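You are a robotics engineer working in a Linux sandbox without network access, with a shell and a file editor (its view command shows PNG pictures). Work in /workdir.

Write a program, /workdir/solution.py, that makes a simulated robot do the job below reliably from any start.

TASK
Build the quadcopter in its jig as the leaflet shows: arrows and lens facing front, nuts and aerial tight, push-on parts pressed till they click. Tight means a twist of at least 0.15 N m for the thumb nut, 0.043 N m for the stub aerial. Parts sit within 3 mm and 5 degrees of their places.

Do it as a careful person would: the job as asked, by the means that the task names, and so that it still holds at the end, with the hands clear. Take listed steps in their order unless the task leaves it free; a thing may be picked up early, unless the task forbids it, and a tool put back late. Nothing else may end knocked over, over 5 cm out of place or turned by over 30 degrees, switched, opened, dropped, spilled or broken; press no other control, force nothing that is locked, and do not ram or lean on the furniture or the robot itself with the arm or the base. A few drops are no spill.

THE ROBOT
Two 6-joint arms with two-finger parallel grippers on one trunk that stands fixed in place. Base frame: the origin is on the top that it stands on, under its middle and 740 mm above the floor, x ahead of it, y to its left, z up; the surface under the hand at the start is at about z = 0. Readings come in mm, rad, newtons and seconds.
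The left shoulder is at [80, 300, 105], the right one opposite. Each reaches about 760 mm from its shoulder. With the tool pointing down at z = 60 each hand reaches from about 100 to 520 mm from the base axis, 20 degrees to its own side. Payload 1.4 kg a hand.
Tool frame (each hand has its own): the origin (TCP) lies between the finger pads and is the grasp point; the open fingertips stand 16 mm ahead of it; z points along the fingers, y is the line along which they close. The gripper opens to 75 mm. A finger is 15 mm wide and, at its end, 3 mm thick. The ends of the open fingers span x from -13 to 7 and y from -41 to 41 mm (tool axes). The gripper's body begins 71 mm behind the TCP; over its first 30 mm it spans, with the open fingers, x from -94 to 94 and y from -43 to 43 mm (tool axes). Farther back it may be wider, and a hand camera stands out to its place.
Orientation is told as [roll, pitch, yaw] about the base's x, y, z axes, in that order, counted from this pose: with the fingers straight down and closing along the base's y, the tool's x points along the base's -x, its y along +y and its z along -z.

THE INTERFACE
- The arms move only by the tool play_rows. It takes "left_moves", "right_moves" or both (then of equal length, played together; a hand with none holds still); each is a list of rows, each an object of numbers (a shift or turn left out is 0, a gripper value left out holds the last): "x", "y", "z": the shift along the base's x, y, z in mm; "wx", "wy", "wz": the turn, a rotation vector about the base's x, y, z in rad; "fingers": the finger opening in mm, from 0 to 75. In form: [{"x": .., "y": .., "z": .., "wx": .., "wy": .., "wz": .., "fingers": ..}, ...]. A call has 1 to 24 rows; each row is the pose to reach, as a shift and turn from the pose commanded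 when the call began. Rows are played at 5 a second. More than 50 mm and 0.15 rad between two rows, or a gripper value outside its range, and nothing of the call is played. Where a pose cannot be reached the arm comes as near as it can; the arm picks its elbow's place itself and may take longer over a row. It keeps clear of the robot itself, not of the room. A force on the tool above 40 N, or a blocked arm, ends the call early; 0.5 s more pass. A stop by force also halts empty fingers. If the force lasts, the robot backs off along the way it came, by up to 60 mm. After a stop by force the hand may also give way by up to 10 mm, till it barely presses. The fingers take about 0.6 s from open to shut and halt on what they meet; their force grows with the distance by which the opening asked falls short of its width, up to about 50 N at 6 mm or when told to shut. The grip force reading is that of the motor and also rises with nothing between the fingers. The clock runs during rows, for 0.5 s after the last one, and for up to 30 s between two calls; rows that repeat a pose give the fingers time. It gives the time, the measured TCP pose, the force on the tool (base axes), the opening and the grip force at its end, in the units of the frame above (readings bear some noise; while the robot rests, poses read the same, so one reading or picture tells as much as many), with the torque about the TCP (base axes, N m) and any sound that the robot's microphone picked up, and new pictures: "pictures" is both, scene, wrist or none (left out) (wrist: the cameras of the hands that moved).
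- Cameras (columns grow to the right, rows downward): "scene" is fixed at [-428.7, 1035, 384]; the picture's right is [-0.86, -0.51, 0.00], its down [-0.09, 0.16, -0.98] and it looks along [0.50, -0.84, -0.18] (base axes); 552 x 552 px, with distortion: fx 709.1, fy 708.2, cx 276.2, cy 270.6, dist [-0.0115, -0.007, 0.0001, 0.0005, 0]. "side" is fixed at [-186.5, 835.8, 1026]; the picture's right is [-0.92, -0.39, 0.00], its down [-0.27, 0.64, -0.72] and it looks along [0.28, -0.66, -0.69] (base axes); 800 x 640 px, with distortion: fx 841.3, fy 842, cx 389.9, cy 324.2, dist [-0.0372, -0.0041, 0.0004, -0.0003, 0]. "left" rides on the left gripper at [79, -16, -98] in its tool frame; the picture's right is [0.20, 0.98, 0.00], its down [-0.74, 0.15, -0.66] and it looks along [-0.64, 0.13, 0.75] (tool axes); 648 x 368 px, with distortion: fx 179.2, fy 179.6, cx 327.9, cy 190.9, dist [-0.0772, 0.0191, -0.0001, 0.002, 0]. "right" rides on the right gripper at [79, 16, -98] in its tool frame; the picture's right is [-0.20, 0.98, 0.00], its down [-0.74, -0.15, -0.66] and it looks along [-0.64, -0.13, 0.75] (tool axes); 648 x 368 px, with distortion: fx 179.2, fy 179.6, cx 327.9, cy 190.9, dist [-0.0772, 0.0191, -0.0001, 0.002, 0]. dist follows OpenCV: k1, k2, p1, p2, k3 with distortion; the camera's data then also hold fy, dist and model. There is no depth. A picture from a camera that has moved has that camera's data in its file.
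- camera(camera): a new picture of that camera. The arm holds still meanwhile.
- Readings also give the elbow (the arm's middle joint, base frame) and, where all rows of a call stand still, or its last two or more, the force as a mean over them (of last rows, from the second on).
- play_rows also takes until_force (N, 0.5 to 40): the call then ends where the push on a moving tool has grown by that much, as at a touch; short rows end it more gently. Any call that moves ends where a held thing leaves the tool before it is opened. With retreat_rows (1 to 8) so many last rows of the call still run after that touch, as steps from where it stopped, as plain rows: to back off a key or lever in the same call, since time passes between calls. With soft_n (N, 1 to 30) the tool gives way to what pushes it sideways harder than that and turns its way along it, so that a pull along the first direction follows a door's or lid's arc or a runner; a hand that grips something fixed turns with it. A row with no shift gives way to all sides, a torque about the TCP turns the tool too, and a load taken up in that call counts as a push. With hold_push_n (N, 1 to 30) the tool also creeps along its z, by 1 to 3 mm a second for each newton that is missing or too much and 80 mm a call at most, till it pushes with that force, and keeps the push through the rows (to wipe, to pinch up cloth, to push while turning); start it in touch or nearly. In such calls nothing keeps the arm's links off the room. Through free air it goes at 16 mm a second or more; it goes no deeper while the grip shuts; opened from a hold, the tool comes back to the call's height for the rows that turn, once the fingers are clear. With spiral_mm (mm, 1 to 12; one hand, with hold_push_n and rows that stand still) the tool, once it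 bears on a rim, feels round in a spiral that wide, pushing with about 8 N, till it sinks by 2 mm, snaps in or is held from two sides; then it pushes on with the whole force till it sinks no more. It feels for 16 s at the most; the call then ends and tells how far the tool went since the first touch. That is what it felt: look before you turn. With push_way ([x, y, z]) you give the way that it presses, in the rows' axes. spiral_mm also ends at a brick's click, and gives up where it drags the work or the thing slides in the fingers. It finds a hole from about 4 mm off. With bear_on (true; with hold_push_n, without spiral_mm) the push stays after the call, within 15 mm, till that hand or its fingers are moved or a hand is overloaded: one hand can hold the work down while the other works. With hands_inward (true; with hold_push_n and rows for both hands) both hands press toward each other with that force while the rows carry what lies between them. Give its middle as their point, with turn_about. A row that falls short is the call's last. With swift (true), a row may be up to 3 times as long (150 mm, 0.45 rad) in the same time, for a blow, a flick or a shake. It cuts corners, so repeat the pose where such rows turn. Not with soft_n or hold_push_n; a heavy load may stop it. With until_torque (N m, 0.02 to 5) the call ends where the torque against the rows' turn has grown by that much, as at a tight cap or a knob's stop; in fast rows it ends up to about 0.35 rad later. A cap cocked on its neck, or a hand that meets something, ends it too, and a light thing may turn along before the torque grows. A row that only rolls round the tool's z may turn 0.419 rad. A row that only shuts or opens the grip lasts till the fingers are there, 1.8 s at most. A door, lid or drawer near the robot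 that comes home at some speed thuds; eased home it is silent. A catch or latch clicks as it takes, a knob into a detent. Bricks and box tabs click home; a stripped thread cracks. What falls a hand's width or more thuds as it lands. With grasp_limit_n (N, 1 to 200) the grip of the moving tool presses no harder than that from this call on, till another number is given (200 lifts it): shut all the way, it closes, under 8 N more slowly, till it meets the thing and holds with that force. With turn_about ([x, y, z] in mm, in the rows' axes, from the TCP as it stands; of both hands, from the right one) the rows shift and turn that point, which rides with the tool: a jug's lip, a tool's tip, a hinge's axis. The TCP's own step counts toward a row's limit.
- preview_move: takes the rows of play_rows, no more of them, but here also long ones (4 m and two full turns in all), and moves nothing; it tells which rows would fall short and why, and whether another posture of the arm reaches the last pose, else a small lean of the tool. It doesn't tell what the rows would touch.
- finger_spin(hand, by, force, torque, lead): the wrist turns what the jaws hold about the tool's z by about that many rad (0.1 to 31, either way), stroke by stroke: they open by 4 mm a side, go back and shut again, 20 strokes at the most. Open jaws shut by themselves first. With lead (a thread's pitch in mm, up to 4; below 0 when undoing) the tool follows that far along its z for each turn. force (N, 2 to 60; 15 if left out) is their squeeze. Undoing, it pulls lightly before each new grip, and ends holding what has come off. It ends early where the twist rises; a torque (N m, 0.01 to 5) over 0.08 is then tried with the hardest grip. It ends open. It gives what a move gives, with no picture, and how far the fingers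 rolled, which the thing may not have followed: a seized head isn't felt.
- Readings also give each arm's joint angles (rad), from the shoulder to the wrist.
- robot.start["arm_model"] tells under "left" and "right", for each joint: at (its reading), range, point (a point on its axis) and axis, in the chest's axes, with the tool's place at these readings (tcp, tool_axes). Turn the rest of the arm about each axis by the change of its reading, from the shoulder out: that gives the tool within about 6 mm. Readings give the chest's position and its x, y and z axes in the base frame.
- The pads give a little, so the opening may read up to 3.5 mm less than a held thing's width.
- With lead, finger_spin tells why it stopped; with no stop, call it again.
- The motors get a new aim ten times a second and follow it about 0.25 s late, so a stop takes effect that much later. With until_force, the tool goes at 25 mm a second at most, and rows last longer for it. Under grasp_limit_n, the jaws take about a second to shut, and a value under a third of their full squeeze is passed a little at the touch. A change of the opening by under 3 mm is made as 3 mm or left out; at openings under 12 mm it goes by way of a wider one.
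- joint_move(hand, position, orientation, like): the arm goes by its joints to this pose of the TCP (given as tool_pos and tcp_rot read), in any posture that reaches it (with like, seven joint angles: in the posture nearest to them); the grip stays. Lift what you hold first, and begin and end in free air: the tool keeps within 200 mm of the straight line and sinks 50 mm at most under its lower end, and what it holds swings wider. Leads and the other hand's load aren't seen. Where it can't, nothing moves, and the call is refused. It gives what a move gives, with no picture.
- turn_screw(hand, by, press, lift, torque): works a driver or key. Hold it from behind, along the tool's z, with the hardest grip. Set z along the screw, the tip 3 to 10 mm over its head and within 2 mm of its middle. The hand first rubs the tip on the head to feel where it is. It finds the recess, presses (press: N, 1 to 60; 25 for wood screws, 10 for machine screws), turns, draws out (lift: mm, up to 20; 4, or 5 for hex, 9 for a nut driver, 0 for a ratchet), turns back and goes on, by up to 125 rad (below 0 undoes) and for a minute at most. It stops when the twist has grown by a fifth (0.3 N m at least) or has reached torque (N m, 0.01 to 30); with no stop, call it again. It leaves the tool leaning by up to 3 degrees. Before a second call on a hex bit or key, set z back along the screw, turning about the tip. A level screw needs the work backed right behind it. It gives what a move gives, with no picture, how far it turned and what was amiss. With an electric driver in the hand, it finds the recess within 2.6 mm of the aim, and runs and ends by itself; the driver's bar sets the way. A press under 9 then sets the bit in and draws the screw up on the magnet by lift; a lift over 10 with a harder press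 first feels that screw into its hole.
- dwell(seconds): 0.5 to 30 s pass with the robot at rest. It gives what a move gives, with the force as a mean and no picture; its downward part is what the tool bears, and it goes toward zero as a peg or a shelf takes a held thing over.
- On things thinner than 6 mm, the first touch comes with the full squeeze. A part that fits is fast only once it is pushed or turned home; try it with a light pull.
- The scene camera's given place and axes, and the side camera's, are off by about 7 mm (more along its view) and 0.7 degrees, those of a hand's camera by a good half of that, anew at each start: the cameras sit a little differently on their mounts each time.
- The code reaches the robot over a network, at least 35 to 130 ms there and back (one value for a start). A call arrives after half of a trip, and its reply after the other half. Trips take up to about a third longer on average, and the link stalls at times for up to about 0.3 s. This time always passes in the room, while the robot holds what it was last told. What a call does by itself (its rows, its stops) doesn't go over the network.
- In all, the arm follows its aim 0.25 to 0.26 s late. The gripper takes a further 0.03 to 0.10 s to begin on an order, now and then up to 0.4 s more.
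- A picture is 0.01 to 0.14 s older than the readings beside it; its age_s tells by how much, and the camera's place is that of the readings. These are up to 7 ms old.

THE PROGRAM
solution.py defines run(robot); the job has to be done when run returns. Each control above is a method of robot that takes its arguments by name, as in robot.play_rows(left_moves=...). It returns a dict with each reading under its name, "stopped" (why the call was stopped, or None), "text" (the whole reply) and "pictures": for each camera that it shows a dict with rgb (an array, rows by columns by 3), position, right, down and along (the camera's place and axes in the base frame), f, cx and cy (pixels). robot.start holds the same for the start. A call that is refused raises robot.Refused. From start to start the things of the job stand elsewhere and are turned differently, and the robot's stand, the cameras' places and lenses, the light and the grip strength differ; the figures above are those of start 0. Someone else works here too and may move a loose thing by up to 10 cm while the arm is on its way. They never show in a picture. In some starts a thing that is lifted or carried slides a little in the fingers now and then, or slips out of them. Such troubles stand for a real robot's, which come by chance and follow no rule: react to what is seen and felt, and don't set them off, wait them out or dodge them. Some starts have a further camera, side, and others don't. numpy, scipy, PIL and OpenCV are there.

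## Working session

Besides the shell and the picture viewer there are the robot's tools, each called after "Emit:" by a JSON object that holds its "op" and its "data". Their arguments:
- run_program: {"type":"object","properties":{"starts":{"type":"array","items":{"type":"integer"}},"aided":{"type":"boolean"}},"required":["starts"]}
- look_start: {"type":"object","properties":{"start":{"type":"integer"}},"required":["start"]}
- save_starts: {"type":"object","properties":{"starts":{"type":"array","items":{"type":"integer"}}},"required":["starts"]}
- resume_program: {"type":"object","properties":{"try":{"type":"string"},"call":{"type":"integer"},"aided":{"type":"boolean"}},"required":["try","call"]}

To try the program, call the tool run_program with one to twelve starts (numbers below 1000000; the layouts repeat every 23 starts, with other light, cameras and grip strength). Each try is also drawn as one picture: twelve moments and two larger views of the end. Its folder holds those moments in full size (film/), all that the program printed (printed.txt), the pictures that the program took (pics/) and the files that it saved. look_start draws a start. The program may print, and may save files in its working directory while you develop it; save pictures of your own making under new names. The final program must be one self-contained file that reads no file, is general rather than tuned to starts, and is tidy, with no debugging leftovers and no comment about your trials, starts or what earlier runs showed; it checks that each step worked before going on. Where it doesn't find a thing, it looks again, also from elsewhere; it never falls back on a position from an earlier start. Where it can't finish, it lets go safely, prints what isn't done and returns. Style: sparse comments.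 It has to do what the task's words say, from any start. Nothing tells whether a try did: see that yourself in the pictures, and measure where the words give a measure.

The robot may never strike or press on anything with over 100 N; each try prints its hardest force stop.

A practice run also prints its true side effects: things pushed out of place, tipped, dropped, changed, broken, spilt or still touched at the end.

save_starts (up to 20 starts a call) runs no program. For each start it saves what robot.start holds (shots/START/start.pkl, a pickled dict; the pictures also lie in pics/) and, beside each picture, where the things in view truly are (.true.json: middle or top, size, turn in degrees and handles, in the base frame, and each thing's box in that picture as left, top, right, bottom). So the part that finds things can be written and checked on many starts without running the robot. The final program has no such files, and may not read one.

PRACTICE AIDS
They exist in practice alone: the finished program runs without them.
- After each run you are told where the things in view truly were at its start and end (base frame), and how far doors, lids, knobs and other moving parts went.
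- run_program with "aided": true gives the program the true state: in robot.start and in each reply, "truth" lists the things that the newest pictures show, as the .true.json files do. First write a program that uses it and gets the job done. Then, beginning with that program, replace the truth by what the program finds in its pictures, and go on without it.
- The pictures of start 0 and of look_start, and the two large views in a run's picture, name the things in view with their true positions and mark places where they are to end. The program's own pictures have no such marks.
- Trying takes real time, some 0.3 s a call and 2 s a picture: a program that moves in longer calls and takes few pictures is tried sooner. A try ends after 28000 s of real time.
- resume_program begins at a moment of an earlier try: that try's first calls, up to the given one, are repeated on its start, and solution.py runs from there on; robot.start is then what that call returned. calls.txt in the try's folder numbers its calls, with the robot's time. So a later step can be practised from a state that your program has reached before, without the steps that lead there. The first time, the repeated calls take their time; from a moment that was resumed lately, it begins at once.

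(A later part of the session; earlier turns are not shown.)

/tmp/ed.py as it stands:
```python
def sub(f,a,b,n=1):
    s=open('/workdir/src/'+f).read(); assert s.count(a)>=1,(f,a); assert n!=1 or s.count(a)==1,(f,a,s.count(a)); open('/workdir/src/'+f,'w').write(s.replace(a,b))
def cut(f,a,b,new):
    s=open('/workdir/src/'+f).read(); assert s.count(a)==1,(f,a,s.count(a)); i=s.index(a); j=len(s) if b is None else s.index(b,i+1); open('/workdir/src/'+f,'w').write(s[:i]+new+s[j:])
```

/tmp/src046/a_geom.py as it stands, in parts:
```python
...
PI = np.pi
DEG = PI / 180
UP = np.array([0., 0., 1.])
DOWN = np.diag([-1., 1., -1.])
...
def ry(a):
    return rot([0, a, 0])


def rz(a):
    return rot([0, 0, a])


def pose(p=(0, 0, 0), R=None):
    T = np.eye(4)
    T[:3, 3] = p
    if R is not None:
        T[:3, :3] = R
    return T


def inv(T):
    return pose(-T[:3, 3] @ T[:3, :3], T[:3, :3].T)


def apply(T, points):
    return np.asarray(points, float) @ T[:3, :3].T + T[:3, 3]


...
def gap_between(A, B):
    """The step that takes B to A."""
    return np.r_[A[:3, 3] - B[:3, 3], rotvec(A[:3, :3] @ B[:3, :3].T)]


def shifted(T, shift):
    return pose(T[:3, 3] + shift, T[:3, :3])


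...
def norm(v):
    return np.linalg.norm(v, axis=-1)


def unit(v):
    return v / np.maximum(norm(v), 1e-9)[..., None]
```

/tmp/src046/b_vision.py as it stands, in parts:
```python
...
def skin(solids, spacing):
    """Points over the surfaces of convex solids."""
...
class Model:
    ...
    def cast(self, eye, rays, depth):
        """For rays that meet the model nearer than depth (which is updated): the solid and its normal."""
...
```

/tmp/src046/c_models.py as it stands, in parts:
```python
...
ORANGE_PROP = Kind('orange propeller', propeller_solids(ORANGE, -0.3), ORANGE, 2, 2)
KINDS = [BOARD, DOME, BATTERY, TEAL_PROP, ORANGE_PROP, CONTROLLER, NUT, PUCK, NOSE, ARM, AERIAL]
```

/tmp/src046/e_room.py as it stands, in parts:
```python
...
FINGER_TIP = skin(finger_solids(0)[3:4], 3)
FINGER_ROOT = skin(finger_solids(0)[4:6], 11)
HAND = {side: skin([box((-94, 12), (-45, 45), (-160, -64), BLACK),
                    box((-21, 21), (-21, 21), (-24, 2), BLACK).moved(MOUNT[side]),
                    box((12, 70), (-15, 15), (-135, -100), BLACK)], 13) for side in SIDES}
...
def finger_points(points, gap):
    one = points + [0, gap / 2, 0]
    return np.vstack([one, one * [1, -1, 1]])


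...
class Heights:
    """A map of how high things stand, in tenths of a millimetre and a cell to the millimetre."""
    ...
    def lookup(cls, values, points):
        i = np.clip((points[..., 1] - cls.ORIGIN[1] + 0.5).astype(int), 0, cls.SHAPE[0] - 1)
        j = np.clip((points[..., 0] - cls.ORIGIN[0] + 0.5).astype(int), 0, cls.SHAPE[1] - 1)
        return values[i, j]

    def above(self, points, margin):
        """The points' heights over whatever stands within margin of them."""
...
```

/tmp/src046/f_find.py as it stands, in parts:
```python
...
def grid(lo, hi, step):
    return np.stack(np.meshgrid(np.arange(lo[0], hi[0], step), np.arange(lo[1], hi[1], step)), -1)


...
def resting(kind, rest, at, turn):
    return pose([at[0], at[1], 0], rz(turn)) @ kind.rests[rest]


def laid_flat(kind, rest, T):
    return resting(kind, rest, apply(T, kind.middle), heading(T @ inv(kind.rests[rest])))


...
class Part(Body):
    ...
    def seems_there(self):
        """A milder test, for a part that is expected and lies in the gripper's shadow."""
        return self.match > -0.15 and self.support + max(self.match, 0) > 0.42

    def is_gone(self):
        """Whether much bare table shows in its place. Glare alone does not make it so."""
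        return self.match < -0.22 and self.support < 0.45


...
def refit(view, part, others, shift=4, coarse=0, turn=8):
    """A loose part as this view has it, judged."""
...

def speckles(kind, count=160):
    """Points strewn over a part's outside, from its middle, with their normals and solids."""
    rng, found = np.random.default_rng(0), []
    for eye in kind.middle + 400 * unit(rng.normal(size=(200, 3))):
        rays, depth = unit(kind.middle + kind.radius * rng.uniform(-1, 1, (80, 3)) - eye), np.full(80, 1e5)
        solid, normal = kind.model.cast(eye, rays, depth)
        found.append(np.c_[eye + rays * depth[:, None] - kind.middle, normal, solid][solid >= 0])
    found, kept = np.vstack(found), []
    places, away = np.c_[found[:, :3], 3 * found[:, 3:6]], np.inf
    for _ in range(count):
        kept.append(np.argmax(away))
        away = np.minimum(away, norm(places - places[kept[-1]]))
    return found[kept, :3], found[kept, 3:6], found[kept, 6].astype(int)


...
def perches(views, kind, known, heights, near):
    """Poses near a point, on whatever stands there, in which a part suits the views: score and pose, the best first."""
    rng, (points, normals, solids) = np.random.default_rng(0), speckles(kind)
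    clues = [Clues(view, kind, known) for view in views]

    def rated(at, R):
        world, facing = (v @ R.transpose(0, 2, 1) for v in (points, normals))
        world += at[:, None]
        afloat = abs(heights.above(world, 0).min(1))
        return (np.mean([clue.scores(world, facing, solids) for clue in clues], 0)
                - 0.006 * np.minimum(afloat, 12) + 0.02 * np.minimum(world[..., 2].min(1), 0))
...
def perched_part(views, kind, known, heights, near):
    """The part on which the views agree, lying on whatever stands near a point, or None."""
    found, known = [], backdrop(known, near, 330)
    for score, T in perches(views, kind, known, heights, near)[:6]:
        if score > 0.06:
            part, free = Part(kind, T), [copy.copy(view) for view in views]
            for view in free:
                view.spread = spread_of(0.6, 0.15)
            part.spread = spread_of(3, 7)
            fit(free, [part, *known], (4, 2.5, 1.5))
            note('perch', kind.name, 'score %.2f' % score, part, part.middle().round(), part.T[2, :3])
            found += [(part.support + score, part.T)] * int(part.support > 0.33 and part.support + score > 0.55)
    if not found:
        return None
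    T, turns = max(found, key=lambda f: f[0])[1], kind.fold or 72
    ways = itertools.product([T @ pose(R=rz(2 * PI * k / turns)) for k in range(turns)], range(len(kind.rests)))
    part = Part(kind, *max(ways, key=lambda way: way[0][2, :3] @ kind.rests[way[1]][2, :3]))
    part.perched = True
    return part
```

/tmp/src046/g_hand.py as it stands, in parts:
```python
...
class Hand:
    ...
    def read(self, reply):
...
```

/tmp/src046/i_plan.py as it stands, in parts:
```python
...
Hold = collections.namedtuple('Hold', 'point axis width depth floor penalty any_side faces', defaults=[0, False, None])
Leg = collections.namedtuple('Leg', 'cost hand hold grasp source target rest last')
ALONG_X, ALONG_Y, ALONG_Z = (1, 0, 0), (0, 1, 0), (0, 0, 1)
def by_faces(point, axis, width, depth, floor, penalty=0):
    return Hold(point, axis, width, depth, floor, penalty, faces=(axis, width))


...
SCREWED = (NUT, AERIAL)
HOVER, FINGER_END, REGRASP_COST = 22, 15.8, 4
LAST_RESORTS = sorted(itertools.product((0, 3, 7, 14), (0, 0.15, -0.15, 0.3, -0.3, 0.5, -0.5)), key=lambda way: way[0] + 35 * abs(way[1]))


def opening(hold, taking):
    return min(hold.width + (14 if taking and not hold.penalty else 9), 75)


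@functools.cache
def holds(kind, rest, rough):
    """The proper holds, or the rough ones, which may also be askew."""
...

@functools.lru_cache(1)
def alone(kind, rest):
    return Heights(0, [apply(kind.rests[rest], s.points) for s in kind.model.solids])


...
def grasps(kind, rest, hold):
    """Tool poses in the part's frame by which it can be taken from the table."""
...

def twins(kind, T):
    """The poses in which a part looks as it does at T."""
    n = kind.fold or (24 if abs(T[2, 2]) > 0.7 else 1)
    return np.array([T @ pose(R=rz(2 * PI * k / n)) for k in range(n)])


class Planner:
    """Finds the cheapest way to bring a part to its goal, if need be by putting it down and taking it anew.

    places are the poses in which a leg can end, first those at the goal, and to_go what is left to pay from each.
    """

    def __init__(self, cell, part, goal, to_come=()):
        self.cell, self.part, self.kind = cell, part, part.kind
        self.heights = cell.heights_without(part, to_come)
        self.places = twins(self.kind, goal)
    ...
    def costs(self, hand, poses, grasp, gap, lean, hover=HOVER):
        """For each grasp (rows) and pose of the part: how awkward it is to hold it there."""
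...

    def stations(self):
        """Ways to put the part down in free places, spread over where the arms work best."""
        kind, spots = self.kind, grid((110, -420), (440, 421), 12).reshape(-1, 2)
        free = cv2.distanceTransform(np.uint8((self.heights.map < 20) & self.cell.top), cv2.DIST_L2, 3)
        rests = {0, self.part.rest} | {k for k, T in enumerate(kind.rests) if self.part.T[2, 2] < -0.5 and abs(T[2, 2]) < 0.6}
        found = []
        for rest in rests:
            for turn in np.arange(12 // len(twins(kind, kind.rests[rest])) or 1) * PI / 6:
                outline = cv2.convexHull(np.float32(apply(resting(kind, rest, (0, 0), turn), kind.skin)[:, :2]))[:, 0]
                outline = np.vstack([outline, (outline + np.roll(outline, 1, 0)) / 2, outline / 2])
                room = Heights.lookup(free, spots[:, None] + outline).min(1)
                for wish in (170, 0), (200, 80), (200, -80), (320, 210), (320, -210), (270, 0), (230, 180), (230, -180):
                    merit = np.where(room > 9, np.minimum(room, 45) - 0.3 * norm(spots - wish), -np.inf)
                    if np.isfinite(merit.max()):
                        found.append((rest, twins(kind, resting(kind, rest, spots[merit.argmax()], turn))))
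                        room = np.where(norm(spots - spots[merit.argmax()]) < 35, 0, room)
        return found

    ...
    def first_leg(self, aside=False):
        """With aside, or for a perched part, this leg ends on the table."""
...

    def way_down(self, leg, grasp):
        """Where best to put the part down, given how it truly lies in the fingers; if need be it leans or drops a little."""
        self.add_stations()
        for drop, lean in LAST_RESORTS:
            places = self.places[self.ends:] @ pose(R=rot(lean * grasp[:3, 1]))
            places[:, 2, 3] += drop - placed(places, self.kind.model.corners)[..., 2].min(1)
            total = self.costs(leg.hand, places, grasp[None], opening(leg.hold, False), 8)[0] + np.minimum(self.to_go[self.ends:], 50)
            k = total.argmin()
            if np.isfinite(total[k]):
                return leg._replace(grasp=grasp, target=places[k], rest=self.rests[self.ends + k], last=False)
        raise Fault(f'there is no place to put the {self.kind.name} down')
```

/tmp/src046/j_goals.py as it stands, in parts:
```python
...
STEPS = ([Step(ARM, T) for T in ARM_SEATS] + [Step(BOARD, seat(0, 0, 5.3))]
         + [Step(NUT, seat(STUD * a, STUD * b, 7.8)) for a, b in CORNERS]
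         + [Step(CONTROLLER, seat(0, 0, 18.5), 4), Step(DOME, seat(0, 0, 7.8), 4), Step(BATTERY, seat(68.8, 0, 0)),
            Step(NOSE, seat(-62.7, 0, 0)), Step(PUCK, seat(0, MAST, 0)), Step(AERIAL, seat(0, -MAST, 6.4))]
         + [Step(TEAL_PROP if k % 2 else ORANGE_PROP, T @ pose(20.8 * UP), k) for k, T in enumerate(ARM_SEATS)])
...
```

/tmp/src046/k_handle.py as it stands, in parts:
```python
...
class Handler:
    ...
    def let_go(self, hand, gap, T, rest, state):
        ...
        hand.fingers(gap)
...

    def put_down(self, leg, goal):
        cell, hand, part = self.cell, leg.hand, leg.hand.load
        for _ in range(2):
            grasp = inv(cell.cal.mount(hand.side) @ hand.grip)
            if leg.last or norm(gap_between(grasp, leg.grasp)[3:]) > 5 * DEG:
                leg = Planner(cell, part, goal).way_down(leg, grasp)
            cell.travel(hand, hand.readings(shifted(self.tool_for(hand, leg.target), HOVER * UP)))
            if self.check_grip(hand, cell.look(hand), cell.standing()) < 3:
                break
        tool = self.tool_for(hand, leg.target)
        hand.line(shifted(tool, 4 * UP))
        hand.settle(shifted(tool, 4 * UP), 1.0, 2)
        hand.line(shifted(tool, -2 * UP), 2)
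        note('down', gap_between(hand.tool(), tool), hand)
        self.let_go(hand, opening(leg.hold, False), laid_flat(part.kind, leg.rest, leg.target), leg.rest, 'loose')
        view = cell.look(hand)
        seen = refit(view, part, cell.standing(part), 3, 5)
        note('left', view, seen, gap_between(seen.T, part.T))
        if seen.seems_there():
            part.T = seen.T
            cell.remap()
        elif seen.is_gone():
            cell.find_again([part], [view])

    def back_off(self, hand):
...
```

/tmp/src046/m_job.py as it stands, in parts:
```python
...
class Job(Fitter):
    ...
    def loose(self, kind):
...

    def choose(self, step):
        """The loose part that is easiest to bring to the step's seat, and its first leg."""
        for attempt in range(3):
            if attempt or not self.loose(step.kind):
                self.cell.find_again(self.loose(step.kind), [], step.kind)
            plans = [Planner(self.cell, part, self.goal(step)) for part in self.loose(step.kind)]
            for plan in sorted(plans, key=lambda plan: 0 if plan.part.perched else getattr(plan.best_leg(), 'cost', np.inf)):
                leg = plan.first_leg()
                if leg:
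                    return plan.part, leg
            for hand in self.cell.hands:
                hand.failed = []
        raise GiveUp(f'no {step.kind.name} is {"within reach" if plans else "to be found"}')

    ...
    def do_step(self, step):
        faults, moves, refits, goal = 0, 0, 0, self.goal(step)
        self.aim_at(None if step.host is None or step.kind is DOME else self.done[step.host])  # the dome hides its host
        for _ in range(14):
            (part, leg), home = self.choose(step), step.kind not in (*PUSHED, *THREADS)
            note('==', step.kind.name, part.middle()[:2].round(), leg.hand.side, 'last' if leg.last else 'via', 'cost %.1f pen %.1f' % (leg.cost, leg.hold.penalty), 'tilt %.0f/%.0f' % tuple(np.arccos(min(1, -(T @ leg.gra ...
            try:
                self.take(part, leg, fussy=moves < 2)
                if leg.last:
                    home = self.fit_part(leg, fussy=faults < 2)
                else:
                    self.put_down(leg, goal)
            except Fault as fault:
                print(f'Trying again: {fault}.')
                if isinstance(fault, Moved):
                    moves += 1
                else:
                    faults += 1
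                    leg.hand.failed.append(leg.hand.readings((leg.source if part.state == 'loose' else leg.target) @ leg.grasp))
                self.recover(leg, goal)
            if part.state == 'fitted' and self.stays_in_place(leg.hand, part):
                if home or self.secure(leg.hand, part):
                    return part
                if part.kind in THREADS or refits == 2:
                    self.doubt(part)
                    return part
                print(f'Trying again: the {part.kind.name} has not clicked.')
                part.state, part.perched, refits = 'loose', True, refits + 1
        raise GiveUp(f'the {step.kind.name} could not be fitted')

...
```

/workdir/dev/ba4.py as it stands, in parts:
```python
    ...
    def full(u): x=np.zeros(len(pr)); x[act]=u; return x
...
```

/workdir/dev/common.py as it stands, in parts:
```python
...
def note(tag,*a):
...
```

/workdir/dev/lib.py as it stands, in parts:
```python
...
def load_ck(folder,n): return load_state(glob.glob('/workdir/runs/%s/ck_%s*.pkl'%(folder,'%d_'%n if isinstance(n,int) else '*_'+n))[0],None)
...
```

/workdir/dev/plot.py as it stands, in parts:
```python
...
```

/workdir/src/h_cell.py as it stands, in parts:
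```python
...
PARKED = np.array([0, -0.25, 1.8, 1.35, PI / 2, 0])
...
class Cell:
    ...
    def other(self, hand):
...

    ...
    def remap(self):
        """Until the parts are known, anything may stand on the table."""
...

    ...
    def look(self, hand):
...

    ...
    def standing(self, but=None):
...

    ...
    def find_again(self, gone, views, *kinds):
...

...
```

```bash
cd /workdir; for f in runs/046_*/log.txt; do echo "--- $f"; grep '^\(DROP\|RESULT\|found\|Trying\|setup\|perch\|While\|[A-Za-z]*Error\)' $f | awk '/^perch/{if(!p)print; p=1; next}{p=0; print}' | cut -c1-120; done
```

```text
--- runs/046_start0/log.txt
DROP dome cover on jig [295. -21.  76.] t 228
found [240.   1.  20.] rest 1 perched False [ 0.  0. -1.] t 231
RESULT no grasp
DROP battery on jig [324.   9.  59.] t 281
perch battery score 0.59 sup 0.80 ext 1092 [330.   7.  22.] [0.01 0.   1.  ]
found [330.   7.  22.] rest 0 perched True [0.01 0.01 1.  ] t 318
found [ 205. -107.   13.] rest 0 perched False [-0.  0.  1.] t 380
RESULT flat after 1
DROP teal propeller on positioning puck [ 417. -236.   58.] t 405
found [ 433. -266.    7.] rest 1 perched False [-0.01  0.99 -0.14] t 409
RESULT no grasp
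DROP stub aerial on jig [377. -21.  67.] t 437
perch stub aerial score 0.40 sup 0.75 ext 733 [377. -20.  47.] [ 0.95  0.32 -0.03]
found [377. -20.  47.] rest 1 perched True [ 1.   -0.04 -0.04] t 495
found [206.  85.  20.] rest 0 perched False [ 0. -0.  1.] t 564
RESULT flat after 1
DROP thumb nut on jig [407. -16.  46.] t 598
perch thumb nut score 0.75 sup 0.39 ext 634 [407. -14.  21.] [ 0.18  0.36 -0.92]
found [405. -14.  22.] rest 1 perched True [-0.63 -0.47 -0.62] t 630
RESULT no grasp
DROP thumb nut on jig [365.  -8.  67.] t 682
perch thumb nut score 0.54 sup 0.33 ext 535 [357. -10.  19.] [-0.74 -0.5  -0.45]
found [357. -10.  19.] rest 2 perched True [ 0.89 -0.01 -0.45] t 714
RESULT no grasp
DROP nose camera on jig [299. -64.  68.] t 762
found [237. -74.  12.] rest 0 perched False [-0.  0.  1.] t 765
RESULT flat after 0
DROP motor arm on thumb nut [285. 270.  40.] t 794
perch motor arm score 0.34 sup 0.69 ext 1463 [282. 270.  27.] [-0.01 -0.    1.  ]
found [282. 270.  26.] rest 0 perched True [-0.01 -0.01  1.  ] t 842
found [145. -35.   7.] rest 0 perched False [-0.  0.  1.] t 893
RESULT flat after 1
DROP motor arm on motor arm [385. 210.  64.] t 918
perch motor arm score 0.56 sup 0.55 ext 1634 [352. 176.  15.] [ 0.18  0.34 -0.92]
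found [352. 176.  15.] rest 5 perched True [ 0.18  0.34 -0.92] t 982
RESULT no grasp
DROP motor arm on thumb nut [412. -22.  77.] t 1036
perch motor arm score 0.22 sup 0.49 ext 1371 [411.  29.  11.] [ 0.06 -0.99 -0.14]
found [410.  28.  12.] rest 2 perched True [ 0.06 -0.99 -0.13] t 1107
RESULT no grasp
DROP power board on jig [ 381. -162.   60.] t 1156
perch power board score 0.68 sup 0.73 ext 1580 [ 380. -156.   31.] [ 0.47  0.29 -0.84]
found [ 380. -156.   32.] rest 2 perched True [ 0.47  0.29 -0.84] t 1193
RESULT no grasp
DROP positioning puck on jig [ 437. -162.   96.] t 1246
perch positioning puck score 0.33 sup 0.47 ext 417 [ 428. -247.   13.] [-0.98 -0.13  0.18]
found [ 428. -247.   13.] rest 1 perched True [ 0.98 -0.04  0.18] t 1288
--- runs/046_start13/log.txt
DROP power board on positioning puck [ 259. -332.   47.] t 232
perch power board score 0.71 sup 0.65 ext 1451 [ 256. -334.   17.] [-0.4  -0.01 -0.92]
found [ 256. -334.   17.] rest 1 perched True [-0.4  -0.01 -0.92] t 265
RESULT no grasp
DROP nose camera on jig [329.  -3.  50.] t 310
perch nose camera score 0.45 sup 0.40 ext 545 [327.  -3.  22.] [-0.04  0.92  0.4 ]
found [326.  -3.  23.] rest 2 perched True [0.17 0.84 0.51] t 348
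RESULT no grasp
DROP stub aerial on motor arm [281. 146.  68.] t 398
perch stub aerial score 0.66 sup 0.84 ext 599 [226. 188.   8.] [ 0.81  0.59 -0.05]
found [226. 188.   8.] rest 1 perched True [ 1.    0.02 -0.04] t 433
found [ 231. -179.   20.] rest 0 perched False [0. 0. 1.] t 488
RESULT flat after 1
DROP battery on jig [407.  16.  51.] t 530
perch battery score 0.57 sup 0.80 ext 1130 [411.  19.  22.] [0.01 0.   1.  ]
found [411.  19.  22.] rest 0 perched True [0.01 0.   1.  ] t 566
found [206.   1.  13.] rest 0 perched False [0. 0. 1.] t 623
RESULT flat after 1
DROP thumb nut on jig [290.   5.  65.] t 652
perch thumb nut score 0.50 sup 0.41 ext 697 [289.   5.  44.] [-0.42  0.05 -0.9 ]
found [288.   5.  45.] rest 1 perched True [ 0.19  0.09 -0.98] t 685
RESULT no grasp
DROP dome cover on battery [211.  -1.  65.] t 738
perch dome cover score 0.20 sup 0.63 ext 817 [273.  42.  22.] [ 0.19 -0.07 -0.98]
found [273.  42.  22.] rest 1 perched True [ 0.19 -0.07 -0.98] t 777
RESULT no grasp
DROP motor arm on motor arm [280. 139.  58.] t 838
perch motor arm score 0.31 sup 0.63 ext 2141 [275. 110.  11.] [-0.1   0.16  0.98]
found [275. 110.  11.] rest 0 perched True [-0.1   0.16  0.98] t 913
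found [133.  49.   7.] rest 0 perched False [-0.  0.  1.] t 988
RESULT flat after 1
DROP motor arm on battery [203.   8.  56.] t 1014
perch motor arm score 0.29 sup 0.61 ext 1722 [202.  10.  34.] [-0.01 -0.    1.  ]
found [202.  10.  34.] rest 0 perched True [-0.01 -0.    1.  ] t 1074
found [ 314. -217.    7.] rest 0 perched False [-0. -0.  1.] t 1133
RESULT flat after 1
DROP orange propeller on jig [328.   6.  75.] t 1171
perch orange propeller score 0.57 sup 0.87 ext 752 [352.  30.   9.] [-0.13  0.79 -0.6 ]
found [352.  30.   9.] rest 2 perched True [-0.13  0.79 -0.6 ] t 1209
RESULT no grasp
DROP motor arm on positioning puck [ 274. -332.   71.] t 1253
--- runs/046_start17/log.txt
DROP stub aerial on jig [288. -53.  49.] t 223
perch stub aerial score 0.29 sup 0.88 ext 381 [287. -53.  29.] [ 0. -0.  1.]
found [287. -53.  29.] rest 0 perched True [ 0. -0.  1.] t 290
found [ 242. -180.   20.] rest 0 perched False [0. 0. 1.] t 347
RESULT flat after 1
DROP motor arm on jig [468. -99.  70.] t 370
perch motor arm score 0.37 sup 0.59 ext 1211 [ 489. -108.   19.] [-0.34  0.94 -0.02]
found [ 489. -108.   19.] rest 1 perched True [-0.34  0.94 -0.02] t 428
RESULT no grasp
DROP thumb nut on thumb nut [379. 215.  50.] t 480
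found [418. 239.  12.] rest 2 perched False [0.85 0.   0.52] t 484
found [194.  84.  12.] rest 2 perched False [0.85 0.   0.52] t 538
RESULT flat after 1
DROP flight controller on jig [ 381. -150.   63.] t 580
perch flight controller score 0.66 sup 0.89 ext 709 [ 392. -220.    6.] [-0.01 -0.06 -1.  ]
found [ 392. -220.    6.] rest 1 perched True [-0.01 -0.06 -1.  ] t 622
RESULT no grasp
DROP thumb nut on jig [301. -91.  65.] t 678
perch thumb nut score 0.46 sup 0.22 ext 704 [ 228. -163.    9.] [ 0.12 -0.06 -0.99]
found [ 227. -164.   12.] rest 2 perched False [ 0.85 -0.    0.52] t 915
found [207. -96.  12.] rest 2 perched False [0.85 0.   0.52] t 951
RESULT flat after 1
DROP orange propeller on jig [372.   5.  40.] t 980
found [370.  43.   7.] rest 1 perched False [ 0.01  0.99 -0.14] t 984
RESULT no grasp
DROP power board on jig [ 457. -160.   68.] t 1006
perch power board score 0.24 sup 0.53 ext 4949 [ 419. -181.   24.] [0.01 0.3  0.95]
found [ 419. -181.   24.] rest 0 perched True [0.01 0.3  0.95] t 1048
found [ 277. -276.    3.] rest 0 perched False [ 0. -0.  1.] t 1102
RESULT flat after 1
DROP motor arm on orange propeller [369.  42.  51.] t 1136
perch motor arm score 0.32 sup 0.60 ext 1920 [367.  39.  18.] [-0.36 -0.05  0.93]
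found [367.  39.  18.] rest 0 perched True [-0.36 -0.05  0.93] t 1178
found [134. -97.   7.] rest 0 perched False [0. 0. 1.] t 1245
RESULT flat after 1
DROP dome cover on motor arm [242.  54.  72.] t 1274
--- runs/046_start20/log.txt
DROP thumb nut on jig [326. -18.  37.] t 235
perch thumb nut score 0.64 sup 0.58 ext 510 [326. -18.  24.] [-0.28 -0.65 -0.71]
found [326. -18.  24.] rest 1 perched True [-0.49 -0.51 -0.71] t 267
RESULT no grasp
DROP battery on motor arm [320.  86.  62.] t 327
found [329.  63.  28.] rest 3 perched False [-0.  1.  0.] t 363
found [ 325. -288.   28.] rest 3 perched False [-0.  1.  0.] t 397
RESULT flat after 1
DROP stub aerial on nose camera [242.  95.  61.] t 424
perch stub aerial score 0.36 sup 0.60 ext 544 [234. 126.   9.] [0.99 0.15 0.02]
found [234. 126.  10.] rest 1 perched True [ 1.    0.03 -0.02] t 464
found [181.  85.   7.] rest 1 perched False [ 1.    0.   -0.03] t 526
RESULT flat after 1
setup fault something has been moved
DROP motor arm on nose camera [251.  94.  54.] t 565
perch motor arm score 0.40 sup 0.67 ext 1954 [248.  88.  33.] [-0.02 -0.01  1.  ]
found [248.  88.  33.] rest 0 perched True [-0.02 -0.01  1.  ] t 611
found [219.  26.   7.] rest 0 perched False [-0. -0.  1.] t 669
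RESULT flat after 1
DROP motor arm on jig [ 327. -129.   74.] t 697
perch motor arm score 0.39 sup 0.66 ext 2418 [ 340. -138.   27.] [-0.36  0.23  0.9 ]
found [ 340. -138.   27.] rest 0 perched True [-0.36  0.23  0.9 ] t 739
found [ 205. -133.    7.] rest 0 perched False [-0. -0.  1.] t 792
RESULT flat after 1
DROP stub aerial on thumb nut [331. -23.  78.] t 826
perch stub aerial score 0.44 sup 0.78 ext 559 [328. -14.  36.] [ 0.86 -0.51 -0.01]
found [328. -14.  36.] rest 1 perched True [ 1.   -0.   -0.01] t 864
found [226. -59.  20.] rest 0 perched False [-0. -0.  1.] t 949
RESULT flat after 1
DROP flight controller on jig [433.  -6.  53.] t 978
perch flight controller score 0.51 sup 0.91 ext 1379 [435.  -6.  13.] [0.   0.02 1.  ]
found [435.  -7.  13.] rest 1 perched True [ 0.01 -0.   -1.  ] t 1015
RESULT no grasp
DROP motor arm on jig [297. -53.  64.] t 1070
perch motor arm score 0.25 sup 0.64 ext 1556 [261. -72.  15.] [-0.05 -0.99 -0.1 ]
found [261. -72.  15.] rest 2 perched True [-0.05 -0.99 -0.1 ] t 1110
RESULT no grasp
DROP power board on nose camera [264. 100.  46.] t 1166
perch power board score 0.66 sup 0.80 ext 1780 [264. 120.  18.] [-0.    0.41 -0.91]
found [264. 120.  18.] rest 1 perched True [-0.    0.41 -0.91] t 1207
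RESULT no grasp
DROP teal propeller on motor arm [ 204. -133.   45.] t 1254
perch teal propeller score 0.73 sup 0.77 ext 746 [ 201. -134.   13.] [0.01 0.03 1.  ]
found [ 201. -134.   13.] rest 0 perched True [0.01 0.03 1.  ] t 1294
--- runs/046_start3/log.txt
DROP dome cover on jig [328. -40.  79.] t 226
found [ 327. -121.   20.] rest 1 perched False [ 0.  0. -1.] t 230
RESULT no grasp
DROP battery on thumb nut [257. 365.  60.] t 272
found [270. 411.  15.] rest 2 perched False [-1. -0. -0.] t 275
RESULT no grasp
DROP nose camera on motor arm [398. 161.  54.] t 307
found [408. 190.  11.] rest 3 perched False [-1.  0. -0.] t 310
RESULT no grasp
perch motor arm score 0.35 sup 0.46 ext 1672 [114. 332.  17.] [0.09 0.05 0.99]
setup fault something has been moved
DROP positioning puck on power board [ 246. -166.   54.] t 431
perch positioning puck score 0.53 sup 0.27 ext 477 [257. -91.  19.] [-0.26 -0.58  0.77]
found [257. -90.  20.] rest 1 perched True [ 0.71 -0.02  0.7 ] t 477
Trying again the fingers have shut on 0 mm, which is not the positioning puck
found [257. -90.  20.] rest 1 perched True [0.62 0.34 0.7 ] t 528
Trying again something has been moved
found [ 258. -111.   12.] rest 1 perched False [0.99 0.   0.17] t 540
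RESULT flat after 2
DROP stub aerial on nose camera [408. 203.  53.] t 572
found [384. 223.   7.] rest 1 perched False [ 1.    0.   -0.03] t 575
RESULT flat after 0
DROP thumb nut on motor arm [165. 248.  55.] t 602
found [211. 341.  12.] rest 2 perched False [ 0.85 -0.    0.52] t 624
found [289. 216.  12.] rest 0 perched False [0. 0. 1.] t 665
RESULT flat after 1
DROP positioning puck on teal propeller [ 388. -186.   45.] t 700
perch positioning puck score 0.48 sup 0.64 ext 592 [ 383. -183.   11.] [-0.58 -0.79  0.21]
found [ 383. -183.   11.] rest 1 perched True [ 0.98 -0.01  0.21] t 744
found [170.  84.  20.] rest 0 perched False [0. 0. 1.] t 808
RESULT flat after 1
DROP motor arm on positioning puck [170.  89.  56.] t 839
perch motor arm score 0.18 sup 0.34 ext 2068 [156.  99.  31.] [0.32 0.2  0.93]
found [157.  97.  26.] rest 0 perched True [0.24 0.18 0.95] t 916
found [326. 205.   7.] rest 0 perched False [-0. -0.  1.] t 984
RESULT flat after 1
DROP motor arm on dome cover [ 333. -128.   67.] t 1020
perch motor arm score 0.27 sup 0.56 ext 1699 [ 369. -154.    9.] [-0.04  0.01  1.  ]
found [ 369. -154.    8.] rest 0 perched True [-0.04  0.01  1.  ] t 1116
found [158. -11.   7.] rest 0 perched False [-0. -0.  1.] t 1180
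RESULT flat after 1
setup fault the fingers have shut on 0 mm, which is not the positioning puck
setup fault the right arm was held up on its way
DROP teal propeller on jig [269.  -7.  70.] t 1257
perch teal propeller score 0.24 sup 0.62 ext 1012 [263. -36.  16.] [ 0.04 -0.99 -0.11]
found [263. -36.  16.] rest 1 perched True [-0.04  0.99 -0.11] t 1293
RESULT no grasp
--- runs/046_start9/log.txt
DROP power board on motor arm [244. 265.  46.] t 250
perch power board score 0.69 sup 0.59 ext 4844 [248. 260.  22.] [-0.44  0.    0.9 ]
found [248. 260.  22.] rest 0 perched True [-0.44  0.    0.9 ] t 295
found [193.  48.   3.] rest 0 perched False [ 0. -0.  1.] t 358
RESULT flat after 1
DROP dome cover on jig [404.  23.  85.] t 385
perch dome cover score 0.65 sup 0.55 ext 935 [410.  23.  38.] [ 0.18  0.03 -0.98]
found [408.  25.  52.] rest 0 perched True [-0.08 -0.25  0.97] t 424
found [110. -71.  20.] rest 0 perched False [-0.  0.  1.] t 476
RESULT flat after 1
DROP nose camera on jig [405.  84.  84.] t 502
perch nose camera score 0.44 sup 0.76 ext 491 [388.  55.  45.] [-0.24  0.97 -0.02]
found [388.  55.  45.] rest 2 perched True [-0.24  0.97 -0.02] t 541
RESULT no grasp
setup fault something has been moved
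DROP thumb nut on motor arm [311. 235.  40.] t 636
perch thumb nut score 0.63 sup 0.41 ext 664 [309. 236.  20.] [-0.53  0.15 -0.84]
found [309. 236.  21.] rest 1 perched True [ 0.16  0.06 -0.98] t 673
RESULT no grasp
DROP stub aerial on jig [337. 104.  89.] t 736
perch stub aerial score 0.56 sup 0.87 ext 618 [301. 108.  16.] [ 0.97  0.22 -0.05]
found [301. 108.  16.] rest 1 perched True [ 1.    0.01 -0.04] t 775
found [114.  15.  20.] rest 0 perched False [-0.  0.  1.] t 847
RESULT flat after 1
DROP flight controller on orange propeller [ 393. -145.   46.] t 878
perch flight controller score 0.51 sup 0.81 ext 782 [ 389. -122.    6.] [-0.13 -0.01 -0.99]
found [ 389. -122.    6.] rest 1 perched True [-0.13 -0.01 -0.99] t 918
RESULT no grasp
DROP orange propeller on jig [354.   5.  79.] t 967
perch orange propeller score 0.74 sup 0.82 ext 773 [357.  -7.  16.] [-0.38 -0.1  -0.92]
found [357.  -7.  16.] rest 3 perched True [ 0.38  0.05 -0.92] t 1000
RESULT no grasp
DROP motor arm on power board [192.  34.  41.] t 1057
perch motor arm score 0.07 sup 0.12 ext 1378 [203. -16.  14.] [ 0.12 -0.93 -0.33]
found [202. -28.  11.] rest 2 perched False [ 0.05 -1.   -0.05] t 1252
RESULT no grasp
DROP motor arm on jig [435.  36.  74.] t 1295
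```

```bash
cd /workdir && cat > /tmp/t6.py <<'EOF'
exec(open('dev/lib.py').read())
c=load_ck('045_start100','s0'); 
for h in c.hands: h.q=h.aim=PARKED
job=Job(c)
free=cv2.distanceTransform(np.uint8((c.heights.map<20)&c.top),cv2.DIST_L2,3); sp=grid((150,-250),(330,250),10).reshape(-1,2); at=sp[Heights.lookup(free,sp).argmax()]; print(at,Heights.lookup(free,sp).max())
for kind in KINDS:
    if kind is ORANGE_PROP or sys.argv[1:] and not any(a in kind.name for a in sys.argv[1:]): continue
    goal=job.goal(next(s for s in STEPS if s.kind is kind)); part=job.loose(kind)[0]; T0,r0=part.T,part.rest
    for r,T in enumerate(kind.rests):
        if r==0: continue
        part.T,part.rest=resting(kind,r,at,0.7),r; t=time.time()
        leg=Planner(c,part,goal).first_leg()
        print(kind.name,r,'up',T[2,:3],'h %.1f'%apply(T,kind.middle)[2],'grasps',[len(grasps(kind,r,h)) for h in holds(kind,r,False)],sum(len(grasps(kind,r,h)) for h in holds(kind,r,True)),leg and ('%.1f'%leg.cost,leg.rest,leg.hold.penalty),'%.0fs'%(time.time()-t))
    part.T,part.rest=T0,r0
EOF
python /tmp/t6.py
```

```text
[180 110] 108.94032
power board 1 up [-0.35  0.   -0.94] h 15.0 grasps [0, 0] 0 None 2s
power board 2 up [ 0.37  0.   -0.93] h 15.2 grasps [0, 0] 0 None 2s
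dome cover 1 up [-0.  0. -1.] h 20.0 grasps [32] 46 None 8s
dome cover 2 up [1. 0. 0.] h 27.6 grasps [36] 404 None 9s
battery 1 up [-0.  0. -1.] h 12.4 grasps [26, 26] 464 ('31.0', np.int64(3), np.float64(3.3321531433504736)) 19s
battery 2 up [-1.  0.  0.] h 14.6 grasps [0, 30] 466 None 6s
battery 3 up [-0.  1. -0.] h 28.0 grasps [38, 0] 1382 ('14.4', np.int64(3), 0) 2s
teal propeller 1 up [-0.01  0.99 -0.14] h 6.8 grasps [0] 0 None 1s
teal propeller 2 up [-0.1   0.6  -0.79] h 8.5 grasps [0] 0 None 1s
teal propeller 3 up [-0.  0. -1.] h 10.1 grasps [26] 352 None 10s
flight controller 1 up [ 0.04  0.   -1.  ] h 4.9 grasps [2, 2] 52 None 11s
flight controller 2 up [-1.  0.  0.] h 15.9 grasps [0, 30] 602 None 8s
flight controller 3 up [-0.  1. -0.] h 16.0 grasps [30, 0] 602 None 7s
flight controller 4 up [-0. -1. -0.] h 16.0 grasps [30, 0] 602 None 7s
flight controller 5 up [1. 0. 0.] h 16.1 grasps [0, 30] 602 None 8s
thumb nut 1 up [-0.  0. -1.] h 6.9 grasps [6] 22 None 4s
thumb nut 2 up [0.85 0.   0.52] h 12.1 grasps [28] 588 ('10.5', np.int64(0), 0) 3s
positioning puck 1 up [0.99 0.   0.17] h 12.0 grasps [30] 1134 ('12.6', np.int64(1), 0) 3s
positioning puck 2 up [-0.  0. -1.] h 13.7 grasps [20] 682 None 34s
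positioning puck 3 up [ 0.71  0.   -0.71] h 17.5 grasps [28] 833 ('14.9', np.int64(1), 0) 5s
nose camera 1 up [-0. -1. -0.] h 11.0 grasps [0] 500 None 5s
nose camera 2 up [-0.  1. -0.] h 11.0 grasps [0] 500 None 5s
nose camera 3 up [-1.  0.  0.] h 11.1 grasps [26] 442 None 7s
nose camera 4 up [-0.  0. -1.] h 11.7 grasps [26] 612 None 17s
nose camera 5 up [0.73 0.   0.68] h 14.1 grasps [30] 596 ('6.1', np.int64(0), 0) 2s
nose camera 6 up [1. 0. 0.] h 15.7 grasps [30] 602 None 8s
motor arm 1 up [ 0.05  1.   -0.05] h 11.3 grasps [0] 0 None 1s
motor arm 2 up [ 0.05 -1.   -0.05] h 11.3 grasps [0] 0 None 1s
motor arm 3 up [ 0.15  0.66 -0.74] h 13.6 grasps [0] 0 None 1s
motor arm 4 up [ 0.15 -0.66 -0.74] h 13.6 grasps [0] 0 None 1s
motor arm 5 up [ 0.26  0.   -0.97] h 15.4 grasps [12] 464 None 11s
stub aerial 1 up [ 1.    0.   -0.03] h 6.8 grasps [26] 378 ('15.9', np.int64(1), 0) 3s
stub aerial 2 up [-0.  0. -1.] h 21.8 grasps [26] 618 None 35s
```

```bash
cd /workdir && cat > /tmp/e4.py <<'EOF'
exec(open('/tmp/ed.py').read())
cut('i_plan.py','@functools.lru_cache(1)\ndef alone','def twins(','''def alone(kind, T):
    return Heights(0, [apply(T, s.points) for s in kind.model.solids])


@functools.lru_cache(1)
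def alone_at_rest(kind, rest):
    return alone(kind, kind.rests[rest])


def approaches(T, own, hold, tilts, floor=0.7):
    """Tool poses, in the frame of a part that lies at T, that take it by a hold. own is the map of its heights."""
    point, axis, found = apply(T, hold.point), T[:3, :3] @ hold.axis, []
    body = np.vstack([finger_points(FINGER_ROOT, hold.width + 2), finger_points(FINGER_TIP, hold.width + 5), *HAND.values()])
    for y, tilt in itertools.product((axis, -axis) if abs(axis[2]) < 0.3 else (), tilts * DEG):
        z = unit(y * y[2] - UP)
        R = np.c_[np.cross(y, z), y, z] @ ry(tilt)
        spare = point[2] - floor - 6.2 * abs(np.sin(tilt)) - abs(y[2]) * opening(hold, True) / 2
        depth = min(hold.depth, spare / -R[2, 2])
        tool = pose(point + (depth - FINGER_END) * R[:, 2], R)
        if depth > 1 and own.above(apply(tool, body), 0).min() > -0.5:
            found.append(inv(T) @ tool)
    return np.array(found).reshape(-1, 4, 4)


@functools.cache
def grasps(kind, rest, hold):
    tilts = np.arange(-54, 55, 6) if hold.penalty else np.arange(-36, 37, 9) if rest == 0 else np.r_[-48:-31:2, -14, 0, 14, 32:49:2]
    return approaches(kind.rests[rest], alone_at_rest(kind, rest), hold, tilts, hold.floor if rest == 0 else 0.7)


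def pinches(kind, T):
    """Holds between any opposite faces of a part that lies at T, those near its middle first."""
    found = []
    for point, normal, _ in zip(*speckles(kind, 500)):
        far = np.full(1, 1e5)
        opposite = kind.model.cast(kind.middle + point - 200 * normal, normal[None], far)[1][0]
        width, slope = 200 - far[0], abs(T[2, :3] @ normal)
        centre = point - normal * width / 2
        if opposite @ normal < -0.95 and 7 < width < 62 and slope < 0.3:
            found.append(by_faces(kind.middle + centre, normal, width, 5, 0, 0.1 + norm(np.cross(centre, normal)) / 10 + 4 * slope))
    kept = []
    for hold in sorted(found, key=lambda hold: hold.penalty):
        if all(norm(hold.point - other.point) > 2.5 or abs(hold.axis @ other.axis) < 0.96 for other in kept):
            kept.append(hold)
    return kept[:50]


''')
sub('i_plan.py','''        kind, spots = self.kind, grid((110, -420), (440, 421), 12).reshape(-1, 2)
        free = cv2.distanceTransform(np.uint8((self.heights.map < 20) & self.cell.top), cv2.DIST_L2, 3)
        rests = {0, self.part.rest} | {k for k, T in enumerate(kind.rests) if self.part.T[2, 2] < -0.5 and abs(T[2, 2]) < 0.6}
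        found = []
        for rest in rests:
''','''        kind, free, found = self.kind, self.free_room(), []
        for rest in {0, self.part.rest}:
''')
sub('i_plan.py','''                room = Heights.lookup(free, spots[:, None] + outline).min(1)
                for wish in (170, 0), (200, 80), (200, -80), (320, 210), (320, -210), (270, 0), (230, 180), (230, -180):
                    merit = np.where(room > 9, np.minimum(room, 45) - 0.3 * norm(spots - wish), -np.inf)
                    if np.isfinite(merit.max()):
                        found.append((rest, twins(kind, resting(kind, rest, spots[merit.argmax()], turn))))
                        room = np.where(norm(spots - spots[merit.argmax()]) < 35, 0, room)
''','''                room = Heights.lookup(free, SPOTS[:, None] + outline).min(1)
                found += [(rest, twins(kind, resting(kind, rest, spot, turn))) for spot in best_spots(room)]
''')
sub('i_plan.py','''    def stations(self):
        """Ways to put the part down in free places, spread over where the arms work best."""
''','''    def free_room(self):
        return cv2.distanceTransform(np.uint8((self.heights.map < 20) & self.cell.top), cv2.DIST_L2, 3)

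    def stations(self):
        """Ways to put the part down in free places."""
''')
sub('i_plan.py','''class Planner:
''','''def best_spots(room):
    """Those of the spots that have room, spread over where the arms work best."""
    for wish in (170, 0), (200, 80), (200, -80), (320, 210), (320, -210), (270, 0), (230, 180), (230, -180):
        merit = np.where(room > 9, np.minimum(room, 45) - 0.3 * norm(SPOTS - wish), -np.inf)
        if np.isfinite(merit.max()):
            yield SPOTS[merit.argmax()]
            room = np.where(norm(SPOTS - SPOTS[merit.argmax()]) < 35, 0, room)


class Planner:
''')
sub('i_plan.py','''HOVER, FINGER_END, REGRASP_COST = 22, 15.8, 4
''','''HOVER, FINGER_END, REGRASP_COST = 22, 15.8, 4
SPOTS = grid((110, -420), (440, 421), 12).reshape(-1, 2)
''')
sub('i_plan.py','''    def way_down(self''','''    def righting_leg(self, daring):
        """A leg that turns a fallen part as far upright as a hand can, and leaves it to settle as it will.

        The more daring, the higher over the table it may be let go for that.
        """
        kind, T, legs = self.kind, self.part.T, []
        spots = list(best_spots(Heights.lookup(self.free_room(), SPOTS) - 0.8 * kind.radius))[:5]
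        if not spots:
            return None
        ways = list(itertools.product(np.arange(-75, 76, 5) * DEG, range(14, 50 + 8 * daring, 5)))
        tools = np.array([[pose([*spot, height], R) for R in [rz(turn * PI / 4) @ ry(tilt) @ DOWN for turn in range(8)]
                           for spot in spots] for tilt, height in ways])
        own = alone(kind, T)
        options = [(hold, approaches(T, own, hold, np.arange(-56, 57, 4))) for hold in pinches(kind, T)]
        for hand in self.cell.hands:
            leaving = self.costs(hand, tools.reshape(-1, 4, 4), np.eye(4)[None], 45, 2).reshape(len(ways), -1)
            best = tools[np.arange(len(ways)), leaving.argmin(1)]
            for hold, grasp in (option for option in options if len(option[1])):
                places = best @ np.linalg.inv(grasp)[:, None]
                drop = (places[..., 2, :3] @ kind.skin.T).min(-1) + places[..., 2, 3]
                total = (self.costs(hand, T[None], grasp, opening(hold, True), 2) + hold.penalty + leaving.min(1)
                         + np.maximum(np.arccos(np.clip(places[..., 2, 2], -1, 1)) / DEG - 12, 0) / 4
                         + np.where((drop > -5) & (drop < 45), abs(drop) / (2 + daring ** 2 / 2), np.inf))
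                g, k = np.unravel_index(total.argmin(), total.shape)
                if np.isfinite(total[g, k]):
                    legs.append(Leg(total[g, k], hand, hold, grasp[g], T, places[g, k], None, False))
        return min(legs, key=lambda leg: leg.cost, default=None)

    def next_leg(self, daring):
        if self.part.rest in self.kind.usual:
            return self.first_leg() or self.righting_leg(daring)
        return self.righting_leg(daring) or self.first_leg()

    def way_down(self''')
sub('f_find.py','def speckles(kind, count=160):','@functools.cache\ndef speckles(kind, count):')
sub('f_find.py','np.random.default_rng(0), speckles(kind)','np.random.default_rng(0), speckles(kind, 160)')
sub('k_handle.py','''            if leg.last or norm(gap_between(grasp, leg.grasp)[3:]) > 5 * DEG:
                leg = Planner''','''            if leg.rest is None and not leg.last:
                T = leg.target @ leg.grasp @ inv(grasp)
                leg = leg._replace(grasp=grasp, target=shifted(T, max(-apply(T, part.model.corners)[:, 2].min(), 0) * UP))
            elif leg.last or norm(gap_between(grasp, leg.grasp)[3:]) > 5 * DEG:
                leg = Planner''')
sub('k_handle.py','''        self.let_go(hand, opening(leg.hold, False), laid_flat(part.kind, leg.rest, leg.target), leg.rest, 'loose')
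        view = cell.look(hand)
        seen = refit(view, part, cell.standing(part), 3, 5)
        note('left', view, seen, gap_between(seen.T, part.T))
        if seen.seems_there():
            part.T = seen.T
            cell.remap()
        elif seen.is_gone():
            cell.find_again([part], [view])
''','''        rest = leg.rest or 0
        self.let_go(hand, opening(leg.hold, False), laid_flat(part.kind, rest, leg.target), rest, 'loose')
        view = cell.look(hand)
        seen = refit(view, part, cell.standing(part), 3, 5)
        note('left', view, seen, gap_between(seen.T, part.T))
        if leg.rest is None or seen.is_gone():
            cell.find_again([part], [view])
        elif seen.seems_there():
            part.T = seen.T
            cell.remap()
''')
sub('m_job.py','def choose(self, step):','def choose(self, step, daring):')
sub('m_job.py','''                leg = plan.first_leg()
''','''                leg = plan.next_leg(daring)
''')
sub('m_job.py','''        for _ in range(14):
            (part, leg), home = self.choose(step), ''','''        for legs in range(16):
            (part, leg), home = self.choose(step, min(legs, 6)), ''')
sub('f_find.py','''            found += [(part.support + score, part.T)] * int(part.support > 0.33 and part.support + score > 0.55)
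''','''            found += [((part.support - 0.2) * part.extent * score, part.T)] * int(part.support + score > 0.55)
''')
sub('i_plan.py','''Leg = collections.namedtuple(''','''# A leg takes a part from source to target, where it lies in the way rest; None leaves that to chance.
Leg = collections.namedtuple(''')
EOF
python /tmp/e4.py && sed -i 's/leg=Planner(c,part,goal).first_leg()/leg=Planner(c,part,goal).righting_leg(int(os.environ.get("D",1)))/; s/leg and (.*),.%.0fs/leg and "cost %.1f pen %.1f w %.0f tilt %.0f,%.0f lean %.0f drop %.0f"%(leg.cost,leg.hold.penalty,leg.hold.width,*[np.arccos(-(X@leg.grasp)[2,2])\/DEG for X in (leg.source,leg.target)],np.arccos(leg.target[2,2])\/DEG,apply(leg.target,kind.model.corners)[:,2].min()),'"'"'%.0fs/' /tmp/t6.py && sed -i "s/'grasps',\[len(grasps(kind,r,h)) for h in holds(kind,r,False)\],sum(len(grasps(kind,r,h)) for h in holds(kind,r,True)),/len(pinches(kind,part.T)),/" /tmp/t6.py && tail -3 /tmp/t6.py && timeout 570 python /tmp/t6.py
```

```text
        leg=Planner(c,part,goal).righting_leg(int(os.environ.get("D",1)))
        print(kind.name,r,'up',T[2,:3],'h %.1f'%apply(T,kind.middle)[2],len(pinches(kind,part.T)),leg and "cost %.1f pen %.1f w %.0f tilt %.0f,%.0f lean %.0f drop %.0f"%(leg.cost,leg.hold.penalty,leg.hold.width,*[np.arccos(-(X@leg.grasp)[2,2])/DEG for X in (leg.source,leg.target)],np.arccos(leg.target[2,2])/DEG,apply(leg.target,kind.model.corners)[:,2].min()),'%.0fs'%(time.time()-t))
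    part.T,part.rest=T0,r0
[180 110] 108.94032
power board 1 up [-0.35  0.   -0.94] h 15.0 15 None 2s
power board 2 up [ 0.37  0.   -0.93] h 15.2 15 None 2s
dome cover 1 up [-0.  0. -1.] h 20.0 50 cost 21.9 pen 0.4 w 55 tilt 48,40 lean 92 drop 0 4s
dome cover 2 up [1. 0. 0.] h 27.6 50 cost 20.1 pen 0.1 w 40 tilt 4,5 lean 90 drop 0 3s
battery 1 up [-0.  0. -1.] h 12.4 50 cost 22.7 pen 0.3 w 29 tilt 44,40 lean 96 drop 0 4s
battery 2 up [-1.  0.  0.] h 14.6 50 cost 1.8 pen 0.2 w 56 tilt 32,45 lean 13 drop -1 4s
battery 3 up [-0.  1. -0.] h 28.0 50 cost 1.6 pen 0.3 w 29 tilt 48,30 lean 12 drop 0 3s
teal propeller 1 up [-0.01  0.99 -0.14] h 6.8 8 cost 20.6 pen 0.7 w 17 tilt 8,0 lean 90 drop -0 2s
teal propeller 2 up [-0.1   0.6  -0.79] h 8.5 11 None 1s
teal propeller 3 up [-0.  0. -1.] h 10.1 40 cost 22.6 pen 0.5 w 12 tilt 36,50 lean 94 drop -1 2s
flight controller 1 up [ 0.04  0.   -1.  ] h 4.9 50 cost 25.1 pen 0.7 w 32 tilt 40,35 lean 105 drop -0 3s
flight controller 2 up [-1.  0.  0.] h 15.9 50 cost 3.3 pen 0.8 w 32 tilt 28,45 lean 17 drop 0 4s
flight controller 3 up [-0.  1. -0.] h 16.0 50 cost 2.3 pen 0.8 w 32 tilt 48,30 lean 12 drop 1 3s
flight controller 4 up [-0. -1. -0.] h 16.0 50 cost 5.7 pen 0.8 w 32 tilt 28,35 lean 27 drop 1 3s
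flight controller 5 up [1. 0. 0.] h 16.1 50 cost 4.2 pen 0.8 w 32 tilt 24,45 lean 21 drop 0 3s
thumb nut 1 up [-0.  0. -1.] h 6.9 50 cost 23.6 pen 0.1 w 25 tilt 44,35 lean 101 drop -0 3s
thumb nut 2 up [0.85 0.   0.52] h 12.1 13 cost 1.4 pen 0.7 w 25 tilt 17,35 lean 8 drop -0 2s
positioning puck 1 up [0.99 0.   0.17] h 12.0 50 cost 2.6 pen 1.0 w 26 tilt 29,40 lean 12 drop -1 2s
positioning puck 2 up [-0.  0. -1.] h 13.7 50 cost 24.3 pen 0.6 w 26 tilt 44,35 lean 101 drop 1 3s
positioning puck 3 up [ 0.71  0.   -0.71] h 17.5 21 cost 16.5 pen 1.1 w 26 tilt 24,50 lean 61 drop 1 2s
nose camera 1 up [-0. -1. -0.] h 11.0 50 cost 5.8 pen 0.2 w 27 tilt 24,35 lean 31 drop -0 3s
nose camera 2 up [-0.  1. -0.] h 11.0 50 cost 2.0 pen 0.7 w 27 tilt 44,35 lean 11 drop 0 3s
nose camera 3 up [-1.  0.  0.] h 11.1 50 cost 2.9 pen 0.4 w 22 tilt 28,45 lean 17 drop -0 3s
nose camera 4 up [-0.  0. -1.] h 11.7 50 cost 25.0 pen 0.3 w 27 tilt 44,30 lean 106 drop 0 3s
nose camera 5 up [0.73 0.   0.68] h 14.1 40 cost 0.6 pen 0.2 w 22 tilt 20,15 lean 12 drop 0 3s
nose camera 6 up [1. 0. 0.] h 15.7 50 cost 3.5 pen 0.9 w 22 tilt 28,45 lean 17 drop -1 3s
motor arm 1 up [ 0.05  1.   -0.05] h 11.3 21 cost 5.7 pen 1.1 w 23 tilt 32,35 lean 26 drop -1 2s
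motor arm 2 up [ 0.05 -1.   -0.05] h 11.3 22 cost 7.8 pen 1.4 w 23 tilt 20,40 lean 33 drop 1 2s
motor arm 3 up [ 0.15  0.66 -0.74] h 13.6 8 None 2s
motor arm 4 up [ 0.15 -0.66 -0.74] h 13.6 8 None 2s
motor arm 5 up [ 0.26  0.   -0.97] h 15.4 50 cost 17.7 pen 2.0 w 16 tilt 48,50 lean 67 drop -1 2s
stub aerial 1 up [ 1.    0.   -0.03] h 6.8 41 cost 4.7 pen 0.8 w 13 tilt 22,50 lean 22 drop -1 2s
stub aerial 2 up [-0.  0. -1.] h 21.8 50 cost 23.3 pen 0.4 w 13 tilt 52,30 lean 98 drop 0 3s
```

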